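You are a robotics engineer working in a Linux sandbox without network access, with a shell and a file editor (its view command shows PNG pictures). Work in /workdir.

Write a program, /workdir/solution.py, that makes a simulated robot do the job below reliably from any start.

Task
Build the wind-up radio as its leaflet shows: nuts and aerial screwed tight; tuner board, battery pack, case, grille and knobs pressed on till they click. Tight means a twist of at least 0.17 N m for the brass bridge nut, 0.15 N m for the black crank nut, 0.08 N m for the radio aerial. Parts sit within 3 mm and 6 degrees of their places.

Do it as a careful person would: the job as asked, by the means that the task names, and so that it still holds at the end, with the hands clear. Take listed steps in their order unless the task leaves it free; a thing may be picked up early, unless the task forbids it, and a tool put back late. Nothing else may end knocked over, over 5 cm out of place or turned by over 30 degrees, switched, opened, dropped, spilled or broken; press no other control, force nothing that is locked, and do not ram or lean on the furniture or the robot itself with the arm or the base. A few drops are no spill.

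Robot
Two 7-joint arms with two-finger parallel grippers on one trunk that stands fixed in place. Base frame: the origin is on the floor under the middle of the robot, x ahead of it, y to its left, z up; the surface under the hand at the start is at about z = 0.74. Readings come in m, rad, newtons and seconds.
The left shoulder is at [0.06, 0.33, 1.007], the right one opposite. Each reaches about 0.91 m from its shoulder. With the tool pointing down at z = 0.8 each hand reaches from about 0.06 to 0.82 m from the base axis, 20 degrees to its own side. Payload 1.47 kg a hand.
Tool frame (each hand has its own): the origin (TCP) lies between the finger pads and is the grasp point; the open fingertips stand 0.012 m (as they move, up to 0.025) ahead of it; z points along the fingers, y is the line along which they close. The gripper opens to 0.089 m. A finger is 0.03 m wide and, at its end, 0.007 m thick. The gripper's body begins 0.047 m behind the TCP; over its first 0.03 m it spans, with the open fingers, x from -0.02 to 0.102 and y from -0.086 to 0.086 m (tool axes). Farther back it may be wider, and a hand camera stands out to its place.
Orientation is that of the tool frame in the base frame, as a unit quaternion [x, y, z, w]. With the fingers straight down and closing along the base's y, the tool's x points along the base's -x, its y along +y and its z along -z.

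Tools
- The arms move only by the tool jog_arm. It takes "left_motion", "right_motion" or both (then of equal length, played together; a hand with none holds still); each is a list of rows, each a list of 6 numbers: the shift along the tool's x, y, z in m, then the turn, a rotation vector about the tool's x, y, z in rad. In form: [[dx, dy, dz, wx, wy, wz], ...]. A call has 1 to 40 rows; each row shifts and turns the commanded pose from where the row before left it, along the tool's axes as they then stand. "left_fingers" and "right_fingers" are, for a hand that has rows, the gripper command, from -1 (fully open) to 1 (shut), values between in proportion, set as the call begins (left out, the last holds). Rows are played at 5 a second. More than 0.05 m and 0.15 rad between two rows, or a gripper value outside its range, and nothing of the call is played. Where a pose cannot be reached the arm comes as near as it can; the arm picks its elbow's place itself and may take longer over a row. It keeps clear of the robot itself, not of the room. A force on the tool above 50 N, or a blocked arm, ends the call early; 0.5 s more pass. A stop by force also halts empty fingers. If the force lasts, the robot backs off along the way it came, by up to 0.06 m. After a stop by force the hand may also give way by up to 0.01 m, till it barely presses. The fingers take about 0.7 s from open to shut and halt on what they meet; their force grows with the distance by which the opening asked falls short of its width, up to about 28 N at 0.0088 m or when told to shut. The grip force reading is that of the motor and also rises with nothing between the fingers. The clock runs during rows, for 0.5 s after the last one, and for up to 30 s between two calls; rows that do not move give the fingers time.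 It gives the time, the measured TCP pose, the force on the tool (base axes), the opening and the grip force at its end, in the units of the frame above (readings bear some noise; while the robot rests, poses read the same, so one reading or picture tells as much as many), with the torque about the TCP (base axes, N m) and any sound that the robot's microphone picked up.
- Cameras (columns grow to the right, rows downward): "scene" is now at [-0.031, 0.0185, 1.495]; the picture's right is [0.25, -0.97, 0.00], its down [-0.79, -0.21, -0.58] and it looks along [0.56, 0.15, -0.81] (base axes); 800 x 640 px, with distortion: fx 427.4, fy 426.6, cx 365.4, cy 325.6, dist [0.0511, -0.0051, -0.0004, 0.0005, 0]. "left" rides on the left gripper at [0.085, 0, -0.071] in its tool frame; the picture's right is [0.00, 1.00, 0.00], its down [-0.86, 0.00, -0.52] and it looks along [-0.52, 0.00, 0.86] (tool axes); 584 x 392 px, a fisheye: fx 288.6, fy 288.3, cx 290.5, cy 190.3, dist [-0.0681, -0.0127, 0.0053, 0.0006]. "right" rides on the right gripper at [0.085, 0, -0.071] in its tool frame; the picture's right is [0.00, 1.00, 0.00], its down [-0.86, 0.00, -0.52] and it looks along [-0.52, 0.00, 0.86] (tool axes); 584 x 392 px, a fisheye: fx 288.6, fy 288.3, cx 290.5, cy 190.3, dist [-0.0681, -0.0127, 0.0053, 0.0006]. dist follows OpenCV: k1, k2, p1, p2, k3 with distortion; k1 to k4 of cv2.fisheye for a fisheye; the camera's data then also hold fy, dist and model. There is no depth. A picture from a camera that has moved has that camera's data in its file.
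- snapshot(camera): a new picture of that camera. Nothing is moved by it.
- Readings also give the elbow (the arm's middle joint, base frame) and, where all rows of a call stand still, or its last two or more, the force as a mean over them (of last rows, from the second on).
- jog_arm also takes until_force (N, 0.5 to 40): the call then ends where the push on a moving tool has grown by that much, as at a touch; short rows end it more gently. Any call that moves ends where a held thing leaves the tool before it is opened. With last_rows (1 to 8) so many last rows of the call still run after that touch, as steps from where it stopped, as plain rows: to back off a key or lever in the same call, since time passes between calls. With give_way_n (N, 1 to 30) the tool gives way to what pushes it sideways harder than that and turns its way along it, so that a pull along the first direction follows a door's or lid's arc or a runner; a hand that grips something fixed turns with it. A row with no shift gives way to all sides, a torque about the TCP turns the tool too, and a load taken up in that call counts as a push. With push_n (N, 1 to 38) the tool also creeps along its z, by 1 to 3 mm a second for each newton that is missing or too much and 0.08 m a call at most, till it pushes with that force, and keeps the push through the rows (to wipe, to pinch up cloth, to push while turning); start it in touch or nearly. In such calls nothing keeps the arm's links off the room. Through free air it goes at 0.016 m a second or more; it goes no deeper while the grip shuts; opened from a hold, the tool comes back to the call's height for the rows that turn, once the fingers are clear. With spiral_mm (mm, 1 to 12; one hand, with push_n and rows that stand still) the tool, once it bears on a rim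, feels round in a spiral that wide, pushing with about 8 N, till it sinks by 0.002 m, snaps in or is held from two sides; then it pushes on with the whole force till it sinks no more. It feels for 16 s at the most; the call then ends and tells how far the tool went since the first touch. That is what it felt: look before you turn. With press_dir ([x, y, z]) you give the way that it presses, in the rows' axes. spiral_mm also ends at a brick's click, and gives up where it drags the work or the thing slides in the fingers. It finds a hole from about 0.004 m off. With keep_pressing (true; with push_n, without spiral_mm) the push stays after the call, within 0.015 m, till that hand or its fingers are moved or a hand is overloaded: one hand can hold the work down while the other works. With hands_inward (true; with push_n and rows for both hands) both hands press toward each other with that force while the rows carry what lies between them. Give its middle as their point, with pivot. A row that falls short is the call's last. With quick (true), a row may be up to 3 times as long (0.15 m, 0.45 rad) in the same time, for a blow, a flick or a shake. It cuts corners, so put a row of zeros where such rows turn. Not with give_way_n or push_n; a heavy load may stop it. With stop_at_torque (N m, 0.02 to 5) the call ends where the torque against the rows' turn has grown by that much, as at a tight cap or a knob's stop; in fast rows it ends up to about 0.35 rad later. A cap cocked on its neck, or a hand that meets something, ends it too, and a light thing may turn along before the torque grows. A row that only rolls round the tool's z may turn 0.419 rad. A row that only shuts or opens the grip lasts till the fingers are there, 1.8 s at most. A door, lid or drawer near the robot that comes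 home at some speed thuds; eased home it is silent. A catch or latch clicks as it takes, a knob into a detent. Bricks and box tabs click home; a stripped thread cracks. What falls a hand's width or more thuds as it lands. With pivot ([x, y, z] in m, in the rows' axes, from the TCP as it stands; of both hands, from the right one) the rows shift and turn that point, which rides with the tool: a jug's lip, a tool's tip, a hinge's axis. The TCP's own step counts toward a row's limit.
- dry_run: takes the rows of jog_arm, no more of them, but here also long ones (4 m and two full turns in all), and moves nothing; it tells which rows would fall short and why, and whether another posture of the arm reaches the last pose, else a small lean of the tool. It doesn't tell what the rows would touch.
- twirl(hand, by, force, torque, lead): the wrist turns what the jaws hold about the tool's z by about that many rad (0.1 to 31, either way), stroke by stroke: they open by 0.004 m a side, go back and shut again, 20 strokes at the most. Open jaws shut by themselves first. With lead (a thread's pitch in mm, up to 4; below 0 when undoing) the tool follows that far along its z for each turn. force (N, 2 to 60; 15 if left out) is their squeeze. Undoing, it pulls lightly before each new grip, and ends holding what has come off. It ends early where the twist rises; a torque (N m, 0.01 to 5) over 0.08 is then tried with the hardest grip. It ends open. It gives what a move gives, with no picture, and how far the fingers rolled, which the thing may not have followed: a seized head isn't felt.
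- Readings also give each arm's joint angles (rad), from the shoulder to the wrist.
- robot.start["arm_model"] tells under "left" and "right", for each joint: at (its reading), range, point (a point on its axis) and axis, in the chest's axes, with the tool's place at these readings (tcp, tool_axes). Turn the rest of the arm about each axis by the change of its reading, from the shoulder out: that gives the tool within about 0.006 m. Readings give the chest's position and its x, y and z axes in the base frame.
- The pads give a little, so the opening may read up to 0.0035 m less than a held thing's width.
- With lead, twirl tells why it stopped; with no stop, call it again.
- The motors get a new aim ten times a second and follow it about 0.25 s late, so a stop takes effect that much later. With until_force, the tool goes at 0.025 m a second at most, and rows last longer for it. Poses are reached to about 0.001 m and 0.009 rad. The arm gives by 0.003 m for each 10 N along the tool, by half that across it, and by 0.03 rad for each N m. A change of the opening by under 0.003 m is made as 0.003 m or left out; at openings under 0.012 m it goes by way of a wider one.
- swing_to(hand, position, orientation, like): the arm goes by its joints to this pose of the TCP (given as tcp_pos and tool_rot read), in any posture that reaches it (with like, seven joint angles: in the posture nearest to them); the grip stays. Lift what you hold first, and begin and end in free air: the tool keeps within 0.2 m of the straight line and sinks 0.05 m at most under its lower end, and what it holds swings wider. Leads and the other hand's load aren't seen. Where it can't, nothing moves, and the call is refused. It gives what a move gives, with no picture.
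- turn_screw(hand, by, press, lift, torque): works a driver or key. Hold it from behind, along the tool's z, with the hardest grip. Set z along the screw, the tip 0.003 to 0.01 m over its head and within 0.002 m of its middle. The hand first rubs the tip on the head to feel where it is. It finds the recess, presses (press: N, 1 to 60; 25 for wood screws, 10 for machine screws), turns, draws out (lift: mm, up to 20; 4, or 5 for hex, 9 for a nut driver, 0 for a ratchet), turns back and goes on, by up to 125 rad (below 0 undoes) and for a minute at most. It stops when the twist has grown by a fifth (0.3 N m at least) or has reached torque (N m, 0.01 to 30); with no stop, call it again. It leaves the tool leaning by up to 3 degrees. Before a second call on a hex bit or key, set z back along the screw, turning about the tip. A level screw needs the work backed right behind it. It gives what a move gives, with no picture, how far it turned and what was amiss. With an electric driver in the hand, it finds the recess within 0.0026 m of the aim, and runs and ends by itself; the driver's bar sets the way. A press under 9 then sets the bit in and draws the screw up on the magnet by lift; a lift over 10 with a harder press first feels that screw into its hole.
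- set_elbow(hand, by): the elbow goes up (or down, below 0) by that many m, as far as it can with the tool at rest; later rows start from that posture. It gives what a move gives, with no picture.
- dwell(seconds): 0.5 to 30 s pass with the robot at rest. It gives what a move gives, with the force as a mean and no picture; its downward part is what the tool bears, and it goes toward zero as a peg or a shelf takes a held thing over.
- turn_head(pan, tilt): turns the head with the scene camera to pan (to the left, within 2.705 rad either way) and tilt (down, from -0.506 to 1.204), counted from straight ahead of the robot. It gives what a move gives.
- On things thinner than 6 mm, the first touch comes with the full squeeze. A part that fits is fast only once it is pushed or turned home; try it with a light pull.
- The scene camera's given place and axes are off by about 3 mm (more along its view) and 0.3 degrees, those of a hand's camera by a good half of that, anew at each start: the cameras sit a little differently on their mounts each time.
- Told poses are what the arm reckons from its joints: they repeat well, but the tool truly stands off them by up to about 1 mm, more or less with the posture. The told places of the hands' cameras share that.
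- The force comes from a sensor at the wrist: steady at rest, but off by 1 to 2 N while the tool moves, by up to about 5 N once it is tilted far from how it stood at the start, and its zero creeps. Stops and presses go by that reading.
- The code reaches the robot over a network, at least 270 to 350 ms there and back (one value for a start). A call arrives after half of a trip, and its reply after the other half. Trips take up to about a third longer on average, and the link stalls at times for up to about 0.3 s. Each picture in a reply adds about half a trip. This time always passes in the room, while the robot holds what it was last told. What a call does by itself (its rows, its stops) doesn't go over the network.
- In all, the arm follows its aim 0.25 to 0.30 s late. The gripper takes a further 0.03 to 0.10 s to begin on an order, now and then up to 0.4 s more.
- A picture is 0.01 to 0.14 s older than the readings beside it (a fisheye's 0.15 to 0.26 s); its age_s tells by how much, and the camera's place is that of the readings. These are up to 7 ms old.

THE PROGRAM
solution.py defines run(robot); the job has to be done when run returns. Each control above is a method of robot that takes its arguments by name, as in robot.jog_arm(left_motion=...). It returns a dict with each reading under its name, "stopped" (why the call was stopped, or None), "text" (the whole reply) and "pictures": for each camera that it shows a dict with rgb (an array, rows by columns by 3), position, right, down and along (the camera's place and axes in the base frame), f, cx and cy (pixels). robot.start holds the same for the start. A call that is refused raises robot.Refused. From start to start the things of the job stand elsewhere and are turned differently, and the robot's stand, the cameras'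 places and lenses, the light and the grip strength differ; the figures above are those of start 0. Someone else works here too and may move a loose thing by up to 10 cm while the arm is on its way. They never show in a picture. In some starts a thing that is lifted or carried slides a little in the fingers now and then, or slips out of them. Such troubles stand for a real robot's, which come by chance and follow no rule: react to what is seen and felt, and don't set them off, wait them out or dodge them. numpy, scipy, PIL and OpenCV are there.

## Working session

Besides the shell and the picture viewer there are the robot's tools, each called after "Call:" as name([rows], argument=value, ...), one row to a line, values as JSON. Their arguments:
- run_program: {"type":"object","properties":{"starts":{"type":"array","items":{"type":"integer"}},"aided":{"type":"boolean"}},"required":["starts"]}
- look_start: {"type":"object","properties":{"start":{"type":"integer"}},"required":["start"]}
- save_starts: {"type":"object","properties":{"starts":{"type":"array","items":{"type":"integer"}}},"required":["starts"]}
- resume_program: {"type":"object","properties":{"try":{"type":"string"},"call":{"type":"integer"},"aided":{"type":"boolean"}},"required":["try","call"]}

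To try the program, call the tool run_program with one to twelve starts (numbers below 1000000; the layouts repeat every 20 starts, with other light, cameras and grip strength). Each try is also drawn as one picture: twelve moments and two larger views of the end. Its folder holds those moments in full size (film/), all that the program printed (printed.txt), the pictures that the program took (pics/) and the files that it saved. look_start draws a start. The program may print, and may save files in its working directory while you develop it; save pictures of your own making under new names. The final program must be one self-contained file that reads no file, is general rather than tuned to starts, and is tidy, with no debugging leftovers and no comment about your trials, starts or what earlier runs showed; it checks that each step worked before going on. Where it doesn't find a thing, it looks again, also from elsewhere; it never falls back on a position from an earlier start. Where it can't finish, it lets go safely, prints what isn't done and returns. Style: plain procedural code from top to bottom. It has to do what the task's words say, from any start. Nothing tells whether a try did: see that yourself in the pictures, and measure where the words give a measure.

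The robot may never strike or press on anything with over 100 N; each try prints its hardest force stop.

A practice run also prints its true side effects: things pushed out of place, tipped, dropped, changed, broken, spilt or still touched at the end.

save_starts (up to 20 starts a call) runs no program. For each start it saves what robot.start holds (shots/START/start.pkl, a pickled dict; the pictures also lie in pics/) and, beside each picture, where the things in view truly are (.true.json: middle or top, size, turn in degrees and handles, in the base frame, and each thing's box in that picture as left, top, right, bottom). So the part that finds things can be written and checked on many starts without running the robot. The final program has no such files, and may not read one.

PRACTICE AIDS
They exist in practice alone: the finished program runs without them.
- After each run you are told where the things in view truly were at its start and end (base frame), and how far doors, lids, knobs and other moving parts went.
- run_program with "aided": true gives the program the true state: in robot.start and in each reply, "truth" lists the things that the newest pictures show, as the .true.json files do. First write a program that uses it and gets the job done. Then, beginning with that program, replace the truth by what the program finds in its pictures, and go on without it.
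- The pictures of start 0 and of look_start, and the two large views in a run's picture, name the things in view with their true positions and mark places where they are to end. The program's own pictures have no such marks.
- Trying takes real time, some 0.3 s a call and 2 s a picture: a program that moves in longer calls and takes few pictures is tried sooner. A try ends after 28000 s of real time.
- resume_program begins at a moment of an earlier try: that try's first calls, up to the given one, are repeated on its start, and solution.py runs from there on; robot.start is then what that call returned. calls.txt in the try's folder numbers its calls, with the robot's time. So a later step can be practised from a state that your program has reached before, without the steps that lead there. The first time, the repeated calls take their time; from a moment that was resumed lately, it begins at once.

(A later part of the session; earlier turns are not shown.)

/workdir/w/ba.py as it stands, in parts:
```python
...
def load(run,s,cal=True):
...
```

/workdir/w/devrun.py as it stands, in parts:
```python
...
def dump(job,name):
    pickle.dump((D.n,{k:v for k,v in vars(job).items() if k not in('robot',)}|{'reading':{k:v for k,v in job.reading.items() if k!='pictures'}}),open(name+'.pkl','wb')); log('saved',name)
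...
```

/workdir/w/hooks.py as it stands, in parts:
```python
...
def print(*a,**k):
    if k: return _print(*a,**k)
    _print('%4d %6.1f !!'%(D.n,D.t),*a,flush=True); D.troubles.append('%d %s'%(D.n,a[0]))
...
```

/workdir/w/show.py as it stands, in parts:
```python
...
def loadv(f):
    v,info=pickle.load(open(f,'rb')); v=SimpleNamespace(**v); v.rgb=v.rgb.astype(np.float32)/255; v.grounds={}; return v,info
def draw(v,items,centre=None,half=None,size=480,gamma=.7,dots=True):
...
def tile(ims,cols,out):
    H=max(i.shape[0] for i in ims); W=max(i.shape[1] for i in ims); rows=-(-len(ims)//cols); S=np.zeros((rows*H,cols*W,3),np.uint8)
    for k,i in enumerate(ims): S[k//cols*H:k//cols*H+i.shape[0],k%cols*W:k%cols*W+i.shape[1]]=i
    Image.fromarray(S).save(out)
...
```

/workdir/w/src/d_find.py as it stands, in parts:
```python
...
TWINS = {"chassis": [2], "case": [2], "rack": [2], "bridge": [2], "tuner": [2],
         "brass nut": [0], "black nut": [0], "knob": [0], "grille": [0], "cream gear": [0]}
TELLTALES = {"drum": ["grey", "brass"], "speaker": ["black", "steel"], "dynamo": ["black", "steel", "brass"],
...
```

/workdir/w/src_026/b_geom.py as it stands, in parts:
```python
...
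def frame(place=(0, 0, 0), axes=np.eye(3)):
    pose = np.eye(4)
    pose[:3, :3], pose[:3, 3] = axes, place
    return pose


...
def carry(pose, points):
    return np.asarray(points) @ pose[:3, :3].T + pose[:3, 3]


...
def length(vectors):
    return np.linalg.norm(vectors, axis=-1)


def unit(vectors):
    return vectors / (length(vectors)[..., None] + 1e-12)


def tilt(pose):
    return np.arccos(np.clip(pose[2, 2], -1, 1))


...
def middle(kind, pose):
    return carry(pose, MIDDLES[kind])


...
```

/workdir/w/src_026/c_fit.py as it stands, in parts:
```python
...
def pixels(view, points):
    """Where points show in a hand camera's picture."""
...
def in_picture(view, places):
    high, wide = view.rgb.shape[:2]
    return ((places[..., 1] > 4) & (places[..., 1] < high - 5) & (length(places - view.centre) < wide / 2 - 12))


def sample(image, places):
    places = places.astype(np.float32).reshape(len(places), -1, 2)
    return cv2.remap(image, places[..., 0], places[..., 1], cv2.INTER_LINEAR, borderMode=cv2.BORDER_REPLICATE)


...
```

```bash
cd /workdir/w; cat > t73.py <<'E'
from show import *
ims=[]
for tag in ('0976','1054','1132'):
    for f in sorted(glob.glob(f'../runs/031_start207/v/{tag}*.pkl')):
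        v,i=loadv(f); P=[p for k,p in i['things'] if k=='black nut'][0]; c=middle('black nut',P)
        im=draw(v,[],c,.025,300,gamma=.5,dots=False)
        h=.025/length(c-v.eye)*v.focus[0]; z=150/h; p=(pixels(v,P[:3,3])-pixels(v,c))*z+150
        cv2.circle(im,(int(p[0]),int(p[1])),3,(255,0,255),-1)
        cv2.putText(im,os.path.basename(f)[:-4]+' %.2f'%(-P[:3,2]@unit(v.eye-c)),(4,14),0,.5,(255,255,255),1); ims.append(im)
tile(ims,3,'a.png')
E
python3 t73.py; grep -n "TWINS" src/*.py | head; sed -n '/^ 587 /,/^ 627 /p' ../runs/031_start207/log.txt | cut -c1-150
```

```text
src/d_find.py:12:TWINS = {"chassis": [2], "case": [2], "rack": [2], "bridge": [2], "tuner": [2],
src/d_find.py:312:    starts = [pose] + [turned(pose, np.pi * pose[:3, axis], centre) for axis in TWINS.get(kind, [])]
 587 1059.1 refit tuner[272. 230. 749.] tilt109 c1.5 s0.64 [ 0.6 -1.5  0. ]
 588 1060.9  . jog_arm left motion=1 [267.9 237.6 799.7] F [0.0, -0.2, 0.1] Tz 0.01 w74.9 
 589 1063.5  . jog_arm left motion=5 until_force=5.0 [274.4 228.8 767.5] F [0.2, -0.1, 0.0] Tz -0.01 w74.9 
 590 1065.3  . jog_arm left motion=1 fingers=1.0 [274.4 228.6 767.8] F [0.2, -0.2, 2.0] Tz 0.0 w64.4 
 591 1066.8  . jog_arm left motion=3 [274.2 228.7 792.5] F [0.2, -0.2, -0.4] Tz -0.01 w64.4 
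 592 1068.7  . jog_arm left motion=4 [274.5 229.1 938.7] F [-0.2, 0.0, -0.4] Tz 0.0 w64.4 
 593 1068.7 REFUSED swing_to it found no way there; nothing moved
 595 1077.1  . jog_arm left motion=34 [449.8 300.2 946.4] F [0.1, -0.1, -0.4] Tz 0.0 w64.4 
 596 1077.1 REFUSED swing_to it found no way there; nothing moved
 597 1077.1 REFUSED swing_to it found no way there; nothing moved
 598 1077.1 REFUSED swing_to it found no way there; nothing moved
 600 1081.9  . jog_arm left motion=11 [509.  288.7 946.4] F [0.0, -0.3, -0.4] Tz 0.01 w64.4 
 601 1081.9 REFUSED swing_to it found no way there; nothing moved
 601 1081.9 !! tuner: the hand found no way
 602 1081.9 REFUSED swing_to it found no way there; nothing moved
 603 1081.9 REFUSED swing_to it found no way there; nothing moved
 605 1085.3  . jog_arm left motion=4 [470.6 267.8 945.4] F [0.0, -0.1, -0.3] Tz 0.0 w64.4 
 606 1085.3 REFUSED swing_to it found no way there; nothing moved
 607 1085.3 REFUSED swing_to it found no way there; nothing moved
 608 1085.3 REFUSED swing_to it found no way there; nothing moved
 608 1085.3 !! tuner: the hand found no way
 609 1085.3 REFUSED swing_to it found no way there; nothing moved
 610 1085.3 REFUSED swing_to it found no way there; nothing moved
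 611 1085.3 REFUSED swing_to it found no way there; nothing moved
 613 1097.5  . jog_arm left motion=40 [552.4 263.8 946.4] F [0.0, -0.1, -0.3] Tz 0.01 w64.4 
 614 1098.5  . jog_arm left motion=1 [552.3 263.  946. ] F [0.0, -0.5, -0.4] Tz 0.0 w64.4 
 615 1098.5 REFUSED swing_to it found no way there; nothing moved
 617 1102.0  . jog_arm left motion=9 [424.6 264.7 945.8] F [0.2, -0.2, -0.6] Tz 0.0 w64.4 
 618 1102.0 REFUSED swing_to it found no way there; nothing moved
 618 1102.0 !! tuner: the hand found no way
 619 1102.0 REFUSED swing_to it found no way there; nothing moved
 620 1102.0 REFUSED swing_to it found no way there; nothing moved
 621 1102.0 REFUSED swing_to it found no way there; nothing moved
 622 1102.0 REFUSED swing_to it found no way there; nothing moved
 623 1102.0 REFUSED swing_to it found no way there; nothing moved
 623 1102.0 !! tuner: the hand found no way
 625 1107.6  . jog_arm left motion=7 [319.3 217.1 792.5] F [0.2, -0.1, -0.3] Tz -0.01 w64.4 
 627 1109.0 load tuner 0.58 [-0.9 -0.1 -0.2] [-0.   0.   0.2]
```

View /workdir/w/a.png

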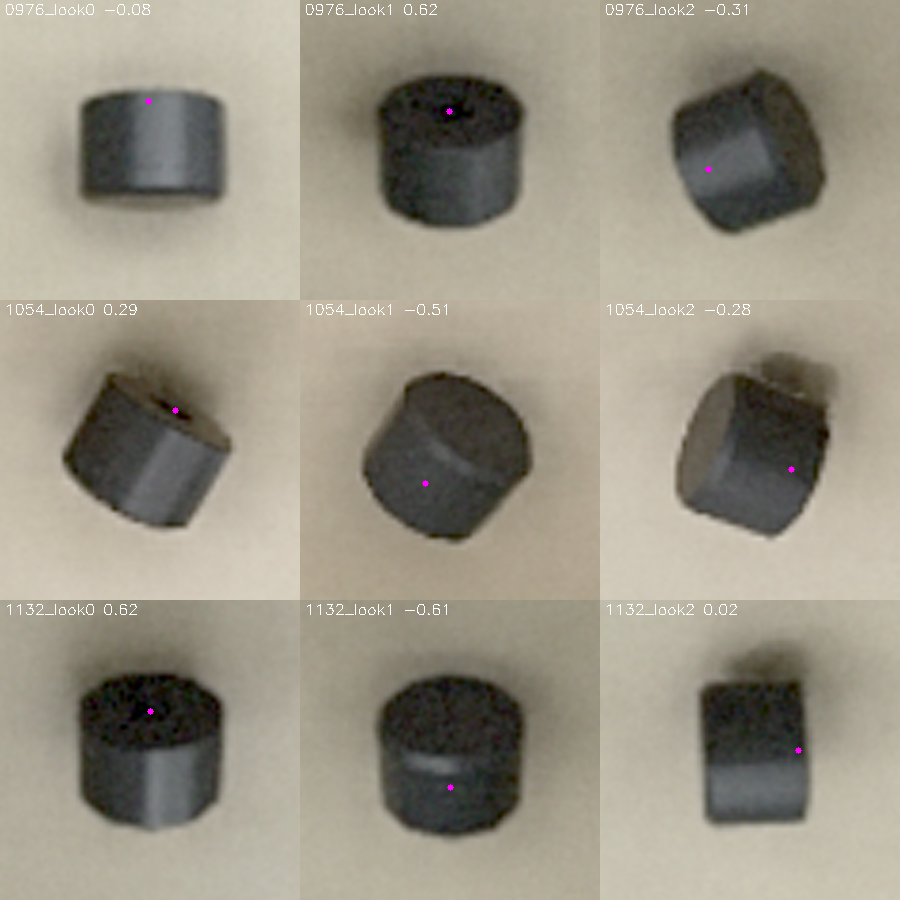

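```bash
cd /workdir/w; sed -i "s/('0976','1054','1132')/('1016','1092','1168')/" t73.py; python3 t73.py; sed -n '1,60p' src/d_find.py
```

```text
# ---------------------------------------------------------------------------------------------------- finding

CELL = 2 * MM
CORNER = np.array([-0.1, -0.9])
GROUND = np.stack(np.meshgrid(np.arange(620), np.arange(1000), indexing="ij"), -1) * CELL + CORNER
FURNISHINGS = ("chassis", "case", "rack", "leaflet")
AERIAL_IN_RACK = frame([0.1, 0.052, 5 * MM])
LEAFLET_LEAN = np.radians(60)
FLAT = np.array([8 * MM, 8 * MM, 0.5 * MM, 1e-4, 1e-4, 0.1])
TWINS = {"chassis": [2], "case": [2], "rack": [2], "bridge": [2], "tuner": [2],
         "brass nut": [0], "black nut": [0], "knob": [0], "grille": [0], "cream gear": [0]}
TELLTALES = {"drum": ["grey", "brass"], "speaker": ["black", "steel"], "dynamo": ["black", "steel", "brass"],
             "aerial": ["black"], "tuner": ["green", "brass"]}
# The ways in which a thing rests on a flat top, as turns in degrees about its x and y.
RESTS = {"dynamo": [(0, 90), (0, 128), (0, 180)], "red gear": [(0, 64), (0, 180)], "drum": [(0, 105)],
         "cream gear": [(0, 46), (0, 125), (0, 180)], "spacer": [(0, 90)], "speaker": [(0, 74), (0, 180)],
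         "knob": [(0, 90), (0, 180)], "brass nut": [(0, 90), (0, 180)], "black nut": [(0, 90), (0, 180)],
         "grille": [(0, 180)], "aerial": [(0, 93)], "crank": [(90, 0), (-90, 0), (0, 160)],
         "tuner": [(109, 0), (-101, 0), (90, 0), (0, 90), (0, -90)], "bridge": [(90, 0)],
         "battery": [(0, 90), (90, 0), (0, 180)]}


def cells(points):
    index = np.rint((points[..., :2] - CORNER) / CELL).astype(int)
    return np.clip(index[..., 0], 0, GROUND.shape[0] - 1), np.clip(index[..., 1], 0, GROUND.shape[1] - 1)


def shades(view):
    """Brightness, redness and blueness of the view's rays, as logarithms beside those of the bare table near them."""
    rgb = cv2.GaussianBlur(view.rgb, (0, 0), 0.7)[::2, ::2]
    mix = np.array([[1 / 3, 1 / 3, 1 / 3], [1, -1, 0], [0, -1, 1]], np.float32).T
    logs = np.log(rgb + 0.02)[::2, ::2]
    bare = ((view.stuff == STUFFS.index("table")) & (view.depth > 0)).reshape(view.size)[::2, ::2, None]
    table = np.log([0.66, 0.58, 0.44])
    for step, spread in enumerate([*np.linspace([0.3, 0.12, 0.15], [0.2, 0.03, 0.04], 5),
                                   *np.linspace([0.2, 0.03, 0.035], [0.1, 0.025, 0.03], 4)]):
        weight = bare * np.exp(-0.5 * length((logs - table) @ mix / spread) ** 2)[..., None]
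        sums = np.concatenate([weight * logs, weight], -1).astype(np.float32)
        sums = sums.mean((0, 1)) if step < 5 else cv2.GaussianBlur(sums, (0, 0), 31 - 3 * step)
        table = (sums[..., :3] + 0.01 * table) / (sums[..., 3:] + 0.01)
    table = cv2.resize(np.exp(table).astype(np.float32) - 0.02, view.size[::-1])
    return (np.log(rgb / table + 0.12) @ mix).reshape(-1, 3)


def colour_odds(shade):
    """For each shade and each stuff, how well they go together."""
    odds = []
    for rows in COLOURS.values():
        rows = np.array(rows, np.float32) / 100
        spread = rows[:, [4, 5, 5]]
        apart = sum(((shade[:, i, None] - rows[:, i + 1]) / spread[:, i]) ** 2 for i in range(3))
        odds.append((1 + apart / 8) ** -5.5 @ (rows[:, 0] / spread.prod(1)))
    return np.stack(odds, 1) + 1


def blank(view, rays, spread):
    view.depth[cv2.dilate(np.uint8(rays).reshape(view.size), np.ones((spread, spread))).ravel() > 0] = 0
```

View /workdir/w/a.png

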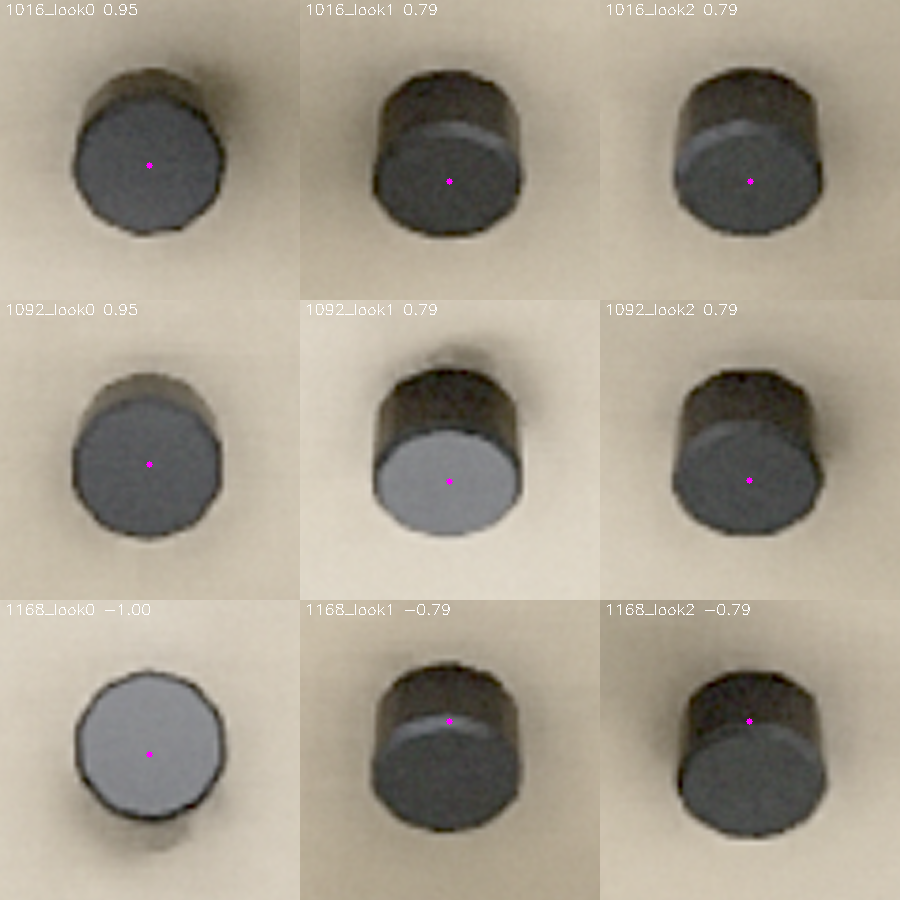

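```bash
cd /workdir/w; ls ../runs | grep -E "^0(2[0-9]|3[0-9])" | cut -c1-3 | uniq -c | tr '\n' ' '; cat > t74.py <<'E'
from show import *
def spot(v,kind,P):
    out=[]
    for side in (-1,1):
        end=P@frame(MIDDLES[kind]*(1+side)); facing=side*end[:3,2]@unit(v.eye-end[:3,3])
        if facing>.2 and in_picture(v,pixels(v,end[:3,3])):
            g=cv2.GaussianBlur(np.log(v.rgb.mean(2)+.01),(0,0),.9)
            slips=np.array(list(itertools.product(np.arange(-2,2.1,.5),np.arange(-2,2.1,.5),[0])))*MM
            ring=rot(np.outer(np.arange(8)*np.pi/4,UP))@[6*MM,0,0]
            pts=slips[:,None]+np.vstack([[0,0,0],ring])
            s=sample(g,pixels(v,carry(end,pts)))
            out.append((side,facing,(np.sort(s[:,1:],1)[:,1]-s[:,0]).max(),length(v.eye-end[:3,3])))
    return out
rows=[]
for run in sorted(glob.glob('../runs/0[23][0-9]_start*')):
    if int(run.split('/')[-1][:3])<22: continue
    for f in sorted(glob.glob(run+'/v/*look*.pkl')+glob.glob(run+'/v/*pick*.pkl')):
        v,i=pickle.load(open(f,'rb'))
        items=[(i['kind'],i['after'])] if 'kind' in i else i['things'][i['new']:]
        items=[(k,P) for k,P in items if k in('black nut','knob','brass nut')]
        if not items: continue
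        v,_=loadv(f)
        for k,P in items:
            for side,facing,c,d in spot(v,k,P): rows.append((run.split('/')[-1],os.path.basename(f)[:-4],k,round(np.degrees(tilt(P))),side,facing,c,d,middle(k,P)))
pickle.dump(rows,open('spots.pkl','wb')); print(len(rows))
E
time python3 t74.py; cat > t75.py <<'E'
import pickle,numpy as np
rows=pickle.load(open('spots.pkl','rb'))
bins=[-1,.03,.06,.1,.15,.2,.3,.4,.6,1,9]
print(bins)
for k in('black nut','knob','brass nut'):
  for name,sel in(('near',lambda r:r[7]<.25 and r[5]>.55),('nearoblique',lambda r:r[7]<.25 and r[5]<=.55),('far',lambda r:r[7]>=.25 and r[7]<.45 and r[5]>.55)):
    for side in(-1,1):
        c=[r[6] for r in rows if r[2]==k and r[4]==side and sel(r)]
        print(k,name,'bore' if side<0 else 'cap',np.histogram(c,bins)[0])
E
python3 t75.py
```

```text
     12 020      12 021       3 022       1 023      12 024       6 025      12 026       1 027       1 028       1 029      12 030      12 031 418
[-1, 0.03, 0.06, 0.1, 0.15, 0.2, 0.3, 0.4, 0.6, 1, 9]
black nut near bore [26  7  3  0  0  0  0  0  2  1]
black nut near cap [42  4  6  1  2  1  0  0  0  0]
black nut nearoblique bore [5 0 1 0 0 0 0 2 5 3]
black nut nearoblique cap [9 3 1 1 0 0 0 0 0 0]
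black nut far bore [0 0 0 0 0 0 0 0 0 0]
black nut far cap [20  2  0  0  0  0  0  0  0  0]
knob near bore [3 0 0 0 0 0 0 0 0 0]
knob near cap [74  2  0  0  0  0  0  0  0  0]
knob nearoblique bore [1 0 0 0 0 0 0 0 1 0]
knob nearoblique cap [2 0 0 0 0 0 0 0 0 0]
knob far bore [0 0 0 0 0 0 0 0 0 0]
knob far cap [14  0  0  0  0  0  0  0  0  0]
brass nut near bore [0 0 0 0 0 0 0 1 1 5]
brass nut near cap [  6   0   0   0   1   0   1   1   1 130]
brass nut nearoblique bore [0 0 0 0 0 0 1 1 5 3]
brass nut nearoblique cap [0 0 0 0 0 0 0 0 1 4]
brass nut far bore [0 0 0 0 0 0 0 0 0 0]
brass nut far cap [0 0 0 0 0 0 0 0 0 5]
real	0m5.237s
user	0m3.121s
sys	0m1.540s
```

```bash
cd /workdir/w; cat > t76.py <<'E'
from show import *
rows=pickle.load(open('spots.pkl','rb')); ims=[]; seen=set()
for r in rows:
    if r[2] in('black nut','knob') and r[4]<0 and r[5]>.55 and r[3]>150:
        key=(r[0],r[1][:4])
        if key in seen: continue
        seen.add(key); v,_=loadv(f'../runs/{r[0]}/v/{r[1]}.pkl')
        im=draw(v,[],r[8],.02,200,gamma=.5,dots=False); cv2.putText(im,r[0].replace('_start',' ')+' '+r[1][:9],(2,12),0,.4,(255,255,255),1); cv2.putText(im,'%.2f'%r[6],(2,190),0,.5,(255,255,255),1); ims.append(im)
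tile(ims,6,'a.png')
for r in rows:
    if r[2]=='black nut' and r[4]>0 and r[6]>.08: print(r[:4],np.round(r[5:8],2))
E
python3 t76.py
```

```text
('024_start62', '1004_pick0', 'black nut', 0) [0.96 0.19 0.14]
('024_start63', '0048_look1', 'black nut', 0) [0.77 0.2  0.18]
('024_start63', '1131_pick0', 'black nut', 0) [0.78 0.1  0.13]
('026_start73', '1003_pick0', 'black nut', 0) [0.92 0.15 0.13]
('026_start78', '1030_pick0', 'black nut', 0) [0.78 0.09 0.14]
('026_start79', '1061_pick0', 'black nut', 0) [0.79 0.08 0.14]
('031_start207', '0976_look2', 'black nut', 90) [0.27 0.14 0.18]
('031_start216', '0899_pick0', 'black nut', 0) [0.79 0.09 0.14]
('031_start217', '0819_pick0', 'black nut', 0) [0.96 0.12 0.14]
```

View /workdir/w/a.png

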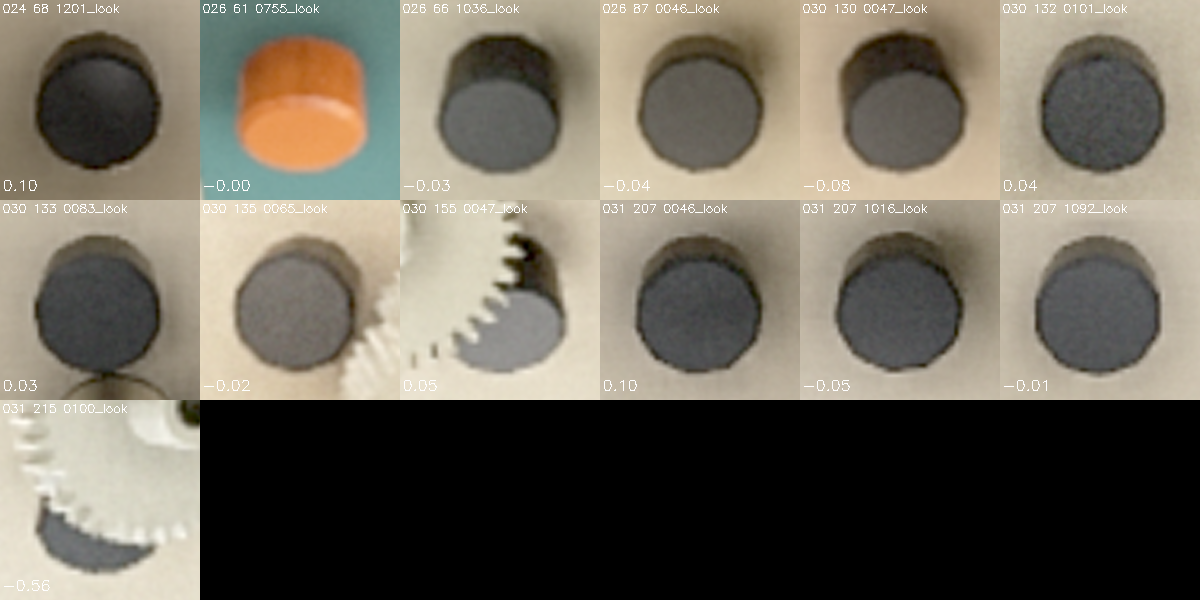

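```bash
cd /workdir/w; cp -r src src_031; cat src/b_geom.py | sed -n '1,164p'; cat exp_drop.py; cat fake.py
```

```text
# ---------------------------------------------------------------------------------------------------- geometry


def rot(vector):
    return Rotation.from_rotvec(vector).as_matrix()


def rotvec(matrix):
    return Rotation.from_matrix(matrix[:3, :3]).as_rotvec()


def frame(place=(0, 0, 0), axes=np.eye(3)):
    pose = np.eye(4)
    pose[:3, :3], pose[:3, 3] = axes, place
    return pose


def inverse(pose):
    return frame(-pose[:3, :3].T @ pose[:3, 3], pose[:3, :3].T)


def carry(pose, points):
    return np.asarray(points) @ pose[:3, :3].T + pose[:3, 3]


def shifted(pose, by):
    return frame(pose[:3, 3] + by, pose[:3, :3])


def raised(pose, by):
    return shifted(pose, by * UP)


def turned(pose, vector, about):
    turn = rot(vector)
    return frame(turn @ (pose[:3, 3] - about) + about, turn @ pose[:3, :3])


def length(vectors):
    return np.linalg.norm(vectors, axis=-1)


def unit(vectors):
    return vectors / (length(vectors)[..., None] + 1e-12)


def tilt(pose):
    return np.arccos(np.clip(pose[2, 2], -1, 1))


def slab(start, step, low, high):
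    first, second = (low - start) / step, (high - start) / step
    return np.minimum(first, second), np.maximum(first, second)


def cast(solids, starts, directions):
    """How far each ray goes until it meets a solid (inf where it doesn't), and that solid's stuff."""
    boxy, x, y, z0, z1, a, b, stuff = solids.T
    ox, oy, oz = starts[..., 0:1] - x, starts[..., 1:2] - y, starts[..., 2:3]
    dx, dy, dz = (directions[..., i:i + 1] + 1e-9 for i in range(3))
    slope = np.where(boxy, 0, (b - a) / (z1 - z0))
    radius, growth = a + slope * (oz - z0), slope * dz
    square, mixed = dx * dx + dy * dy - growth * growth + 1e-12, ox * dx + oy * dy - radius * growth
    spread = mixed * mixed - square * (ox * ox + oy * oy - radius * radius)
    root = np.sqrt(np.maximum(spread, 0))
    enter, leave = (-mixed - root) / square, (-mixed + root) / square
    enter = np.where(spread < 0, np.inf, np.where((square < 0) & (growth < 0), -np.inf, enter))
    leave = np.where((square < 0) & (growth > 0), np.inf, leave)
    if boxy.any():
        (x_in, x_out), (y_in, y_out) = slab(ox, dx, -a, a), slab(oy, dy, -b, b)
        enter, leave = np.where(boxy, np.maximum(x_in, y_in), enter), np.where(boxy, np.minimum(x_out, y_out), leave)
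    z_in, z_out = slab(oz, dz, z0, z1)
    enter, leave = np.maximum(enter, z_in), np.minimum(leave, z_out)
    distance = np.where((enter <= leave) & (leave > 0), enter, np.inf)
    return distance.min(-1), stuff[distance.argmin(-1)].astype(int)


def cast_at(solids, pose, starts, directions):
    return cast(solids, carry(inverse(pose), starts), directions @ pose[:3, :3])


def clearance(solids, points):
    """About how far each point is from the nearest solid (below 0 inside it)."""
    boxy, x, y, z0, z1, a, b, _ = solids.T
    dx, dy, z = np.abs(points[..., 0:1] - x), np.abs(points[..., 1:2] - y), points[..., 2:3]
    aside = np.where(boxy, np.maximum(dx - a, dy - b), np.hypot(dx, dy) - a - (b - a) * np.clip((z - z0) / (z1 - z0), 0, 1))
    return np.maximum(aside, np.maximum(z0 - z, z - z1)).min(-1)


def edges(solids, step, eye=None):
    """Points along the solids' edges and the edges' directions; with an eye also the outlines of round sides."""
    points, directions = [], []

    def line(start, end):
        count = int(np.clip(length(np.subtract(end, start)) / step, 1, 40))
        points.append(start + (np.arange(count)[:, None] + 0.5) / count * np.subtract(end, start))
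        directions.append(np.tile(unit(np.subtract(end, start)), (count, 1)))

    for boxy, x, y, z0, z1, a, b, _ in solids.astype(float):
        if boxy:
            corners = [(x - a, y - b), (x + a, y - b), (x + a, y + b), (x - a, y + b)]
            for here, there in zip(corners, corners[1:] + corners[:1]):
                line((*here, z0), (*there, z0))
                line((*here, z1), (*there, z1))
                line((*here, z0), (*here, z1))
            continue
        for radius, z in ((a, z0), (b, z1)):
            angle = np.linspace(0, 2 * np.pi, int(np.clip(2 * np.pi * radius / step, 8, 60)), endpoint=False)
            cos, sin, zero = np.cos(angle), np.sin(angle), 0 * angle
            points.append(np.stack([x + radius * cos, y + radius * sin, z + zero], 1))
            directions.append(np.stack([-sin, cos, zero], 1))
        if eye is not None:
            ratio = (a + (b - a) * (eye[2] - z0) / (z1 - z0)) / np.hypot(eye[0] - x, eye[1] - y)
            for side in (-1, 1) if abs(ratio) < 1 else ():
                angle = np.arctan2(eye[1] - y, eye[0] - x) + side * np.arccos(ratio)
                cos, sin = 1.002 * np.cos(angle), 1.002 * np.sin(angle)
                line((x + a * cos, y + a * sin, z0), (x + b * cos, y + b * sin, z1))
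    return np.concatenate(points), np.concatenate(directions)


HULLS = {kind: edges(solids, 4 * MM)[0] for kind, solids in SHAPES.items()}
MIDDLES = {kind: (hull.min(0) + hull.max(0)) / 2 for kind, hull in HULLS.items()}
RADII = {kind: length(hull - MIDDLES[kind]).max() for kind, hull in HULLS.items()}
ROUND = {kind for kind, solids in SHAPES.items() if not solids[:, :3].any()}


def middle(kind, pose):
    return carry(pose, MIDDLES[kind])


def bottom(kind, pose):
    return carry(pose, HULLS[kind])[:, 2].min()


def resting(kind, axes, place, floor):
    """The pose with these axes, the middle over the place and the lowest point on the floor."""
    pose = frame(-axes @ MIDDLES[kind] + [place[0], place[1], 0], axes)
    return raised(pose, floor - bottom(kind, pose))


CAMERA = frame([0.0851, 0, -0.0712], rot([0, -0.5434, 0]) @ rot([0, 0, np.pi / 2]))


def tip_reach(width):
    """How far the fingertips stand ahead of the tool's origin at this opening."""
    return 0.025 - 0.013 * ((width - 0.012) / 0.077) ** 2


def fingers(width):
    """The two fingers as solids in the tool's frame."""
    half, tip = width / MM / 2, tip_reach(width) / MM
    return np.array([solid for side in (-1, 1) for solid in (
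        block("black", 29.4, 7.8, tip - 38.5, tip - 2.1, y=side * (half + 4.1)),
        block("black", 20, 4.5, tip - 40, tip - 13, y=side * (half + 10.2)))])


def knuckles(width):
    """What lies behind the fingers, generously, as solids in the tool's frame."""
    half, tip = width / MM / 2, tip_reach(width) / MM
    return np.array([block("white", 50, 110, -80, -44)] + [solid for side in (-1, 1) for solid in (
        block("black", 31, 22, -70, tip - 38, y=side * (half + 11)),
        block("black", 24, 42, -70, tip - 50, y=side * (half + 35)))])

PATIENCE=900
D.rng=np.random.default_rng(int(os.getcwd().split('start')[1])+1000); D.dropped=set()
def _drop(job,st):
    i=[s is st for s in STEPS].index(True); t=job.held
    if i in D.dropped or st.kind=='case': return
    D.dropped.add(i)
    if D.rng.random()>DROP: return
    tools=seats(job,st)@inverse(t.in_hand); n,h=best_tool(job,tools,[t.hand],t.width,st.entry+.025); g=terrain(job)
    for _ in range(30):
        G=shifted(tools[n],np.r_[D.rng.uniform(-.06,.06,2),st.entry+.025])
        while headroom(job,h,[G],g)<.012 and G[2,3]<1.1: G=raised(G,.01)
        if on_radio(job,SimpleNamespace(kind=t.kind,pose=G@t.in_hand)) and postures(job,h,G[None],g)[1][0]<3: break
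    travel(job,h,G); log('DROP',t.kind,carry(inverse(job.chassis.pose)@G@t.in_hand,MIDDLES[t.kind])*1e3//1); D.troubles.append('DROP')
    set_fingers(job,h,t.width+.008); set_fingers(job,h,0)
    if job.held: job.held=None; t.pose=G@t.in_hand; t.sure=False; withdraw(job,t); raise Trouble('dropped')
wrap('put_in',_drop)
DROP=.12
def experiment(robot):
    job=new_job(robot)
    if take_stock(job):
        for step in STEPS:
            if not carry_out(job,step): break
    dump(job,'end'); leave(job)
    say('undone',[s.kind for s in STEPS if not is_done(job,s)][:2],len(D.troubles),D.troubles.count('DROP'))
from show import *
class Refused(Exception): pass
class Fake:
    Refused=Refused
    def __init__(s,job): s.job=job; s.log=[]; s.minroom=1
    def put(s,h,j):
        T=limb(s.job,h,j)[0]; return {f'{h}_tcp_pos':T[:3,3],f'{h}_tool_rot':Rotation.from_matrix(T[:3,:3]).as_quat(),f'{h}_joint angles':j,'text':'','stopped':None}
    def run(s,k):
        h='left' if 'left_motion' in k else 'right'; T=tool(s.job,h); way=[]
        for r in k[h+'_motion']: T=T@frame(r[:3],rot(r[3:])); way.append(T)
        return h,track(s.job,h,angles(s.job,h),way)
    def jog_arm(s,**k):
        h,J=s.run(k); s.log.append('j%d'%(len(J)-1)); r=s.put(h,J[-1])
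        if h+'_fingers' in k: r[h+'_grip_width']=max((1-k[h+'_fingers'])/2*OPEN,s.job.held.width if s.job.held else 0)
        return r
    def dry_run(s,**k): h,J=s.run(k); return {'text':'' if (np.abs(J)[:,[0,2,4,6]]<3.05).all() else 'short'}
    def swing_to(s,hand,position,orientation,like):
        s.log.append('S'); T=frame(position,Rotation.from_quat(orientation).as_matrix()); return s.put(hand,track(s.job,hand,like,[T,T])[-1])
def trial(path,k,verbose=False):
    job=loadjob(f'{path}/s{k}'); st=STEPS[k]; job.robot=R=Fake(job); ts=[t for t in loose(job) if t.kind==st.kind]
    if not ts: return 'none'
    t=ts[0]; stage='plan'
    try:
        w=plan(job,t,st); h=w.hand; t.hand,t.width=h,w.width; G=w.pose@w.grip; set_fingers(job,h,w.width+2*w.gap); R.log=[]
        stage='pick'; travel(job,h,backed(G,stand_off(t,G))); R.log.append('|'); move(job,h,G); t.in_hand=inverse(w.grip); job.held=t; set_fingers(job,h,0); move(job,h,raised(G,.025)); R.log[-3:]=[]
        if w.laying is not None: stage='lay'; travel(job,h,raised(w.laying,.025)@w.grip)
        else:
            stage='put'; tools=seats(job,st)@w.grip; n,_=best_tool(job,tools,[h],t.width,st.entry+.025); travel(job,h,raised(tools[n],st.entry+.025))
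        return h[0]+' '+''.join(R.log)
    except Trouble as e: return f'FAIL {stage} {e} '+''.join(R.log)
if __name__=='__main__':
    for path in sys.argv[1:]:
        path,*ks=path.split(':')
        for k in map(int,ks) if ks else range(19):
            if os.path.exists(f'../runs/{path}/s{k}.pkl'): print(path,k,STEPS[k].kind,trial(path,k),flush=True)
```

```bash
cd /workdir/w; for f in ../runs/0[123]*/log.txt; do n=$(grep -c "plan failed" $f); if [ $n -gt 0 ]; then echo $f $n $(grep "plan failed" $f | head -1 | cut -c13-90); fi; done | tail -22; cat > t77.py <<'E'
import pickle,numpy as np
for r in pickle.load(open('spots.pkl','rb')):
    if r[2] in('black nut','knob') and r[4]<0 and r[3]<150: print(r[:4],np.round(r[5:8],2))
E
python3 t77.py; grep -n "def unhidden" -A8 src/c_fit.py; grep -n "def paint" -A12 src/d_find.py
```

```text
../runs/011_start1/log.txt 12 plan failed tuner[380. 174. 749.] tilt109 c1.5 s0.62
../runs/013_start12/log.txt 4 plan failed spacer[574. 210. 771.] tilt107 c1.4 s0.47
../runs/013_start3/log.txt 9 plan failed spacer[404. 71. 760.] tilt1 c0.1 s0.77
../runs/018_start0/log.txt 10 plan failed battery[400. 518. 747.] tilt90 c2.2 s0.47
../runs/018_start10/log.txt 8 plan failed red gear[564. 117. 765.] tilt64 c2.2 s0.34
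../runs/018_start4/log.txt 10 plan failed battery[382. -95. 747.] tilt90 c1.4 s0.42
../runs/020_start25/log.txt 9 plan failed cream gear[494. 58. 759.] tilt147 c0.0 s0.54?
../runs/020_start31/log.txt 1 plan failed spacer[486. 28. 773.] tilt89 c0.5 s0.49?
../runs/021_start47/log.txt 13 plan failed spacer[ 608. -200. 740.] tilt92 c-0.3 s0.77?
../runs/024_start63/log.txt 3 plan failed spacer[600. 122. 760.] tilt90 c0.2 s0.65?
../runs/026_start124/log.txt 4 plan failed cream gear[593. 12. 757.] tilt46 c1.1 s0.35?
../runs/026_start71/log.txt 13 plan failed bridge[474. 88. 769.] tilt130 c1.8 s0.60?
../runs/031_start211/log.txt 14 plan failed brass nut[ 432. -138. 752.] tilt90 c2.1 s0.52?
('024_start68', '1241_look0', 'black nut', 90) [0.25 0.69 0.18]
('024_start68', '1241_look2', 'black nut', 90) [0.3  1.26 0.18]
('024_start68', '1284_look0', 'black nut', 90) [0.21 0.62 0.18]
('024_start68', '1284_look2', 'black nut', 90) [0.28 1.26 0.18]
('024_start68', '1327_look0', 'black nut', 90) [0.21 0.42 0.18]
('024_start68', '1327_look2', 'black nut', 90) [0.27 1.08 0.18]
('026_start61', '0794_look0', 'knob', 90) [0.29 0.89 0.19]
('026_start66', '1072_look0', 'black nut', 90) [0.24 0.49 0.18]
('026_start66', '1072_look2', 'black nut', 90) [0.31 0.86 0.18]
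('031_start207', '0976_look1', 'black nut', 90) [0.59 0.86 0.18]
('031_start207', '1054_look0', 'black nut', 90) [0.25 0.96 0.18]
('031_start207', '1132_look0', 'black nut', 90) [0.6  0.6  0.18]
('031_start215', '0885_look1', 'black nut', 90) [0.6  1.03 0.18]
('031_start217', '0844_look0', 'black nut', 90) [0.41 0.86 0.2 ]
33:def unhidden(view, points, screens, slack=0.3 * MM):
34-    """Which points no screen (solids and their pose) hides from the camera."""
35-    distance = length(points - view.eye)
36-    lines = (points - view.eye) / distance[:, None]
37-    seen = np.ones(len(points), bool)
38-    for solids, pose in screens:
39-        seen &= cast_at(solids, pose, view.eye, lines)[0] > distance - slack
40-    return seen
41-
62:def paint(view, kind, pose):
63-    """Notes in the view which of its rays this thing accounts for. The leaflet's pictures count for nothing."""
64-    if kind == "leaflet":
65-        blank(view, np.isfinite(cast_at(SHAPES[kind], pose, view.eye, view.lines)[0]), 9)
66-        foot = (view.eye[:2] + view.lines[:, :2] * view.depth[:, None] - pose[:2, 3]) @ unit(pose[:2, :2].T).T
67-        return blank(view, (np.abs(foot[:, 0]) < 0.225) & (foot[:, 1] > -0.075) & (view.stuff == STUFFS.index("table")), 3)
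68-    way = middle(kind, pose) - view.eye
69-    cone = np.sqrt(1 - (RADII[kind] / length(way)) ** 2) if length(way) > RADII[kind] else -1
70-    rays = np.flatnonzero((view.lines @ unit(way) > cone) & (view.depth > 0))
71-    distance, stuff = cast_at(SHAPES[kind], pose, view.eye, view.lines[rays])
72-    front = distance < view.depth[rays]
73-    view.depth[rays[front]] = distance[front]
74-    view.stuff[rays[front]] = stuff[front]
```

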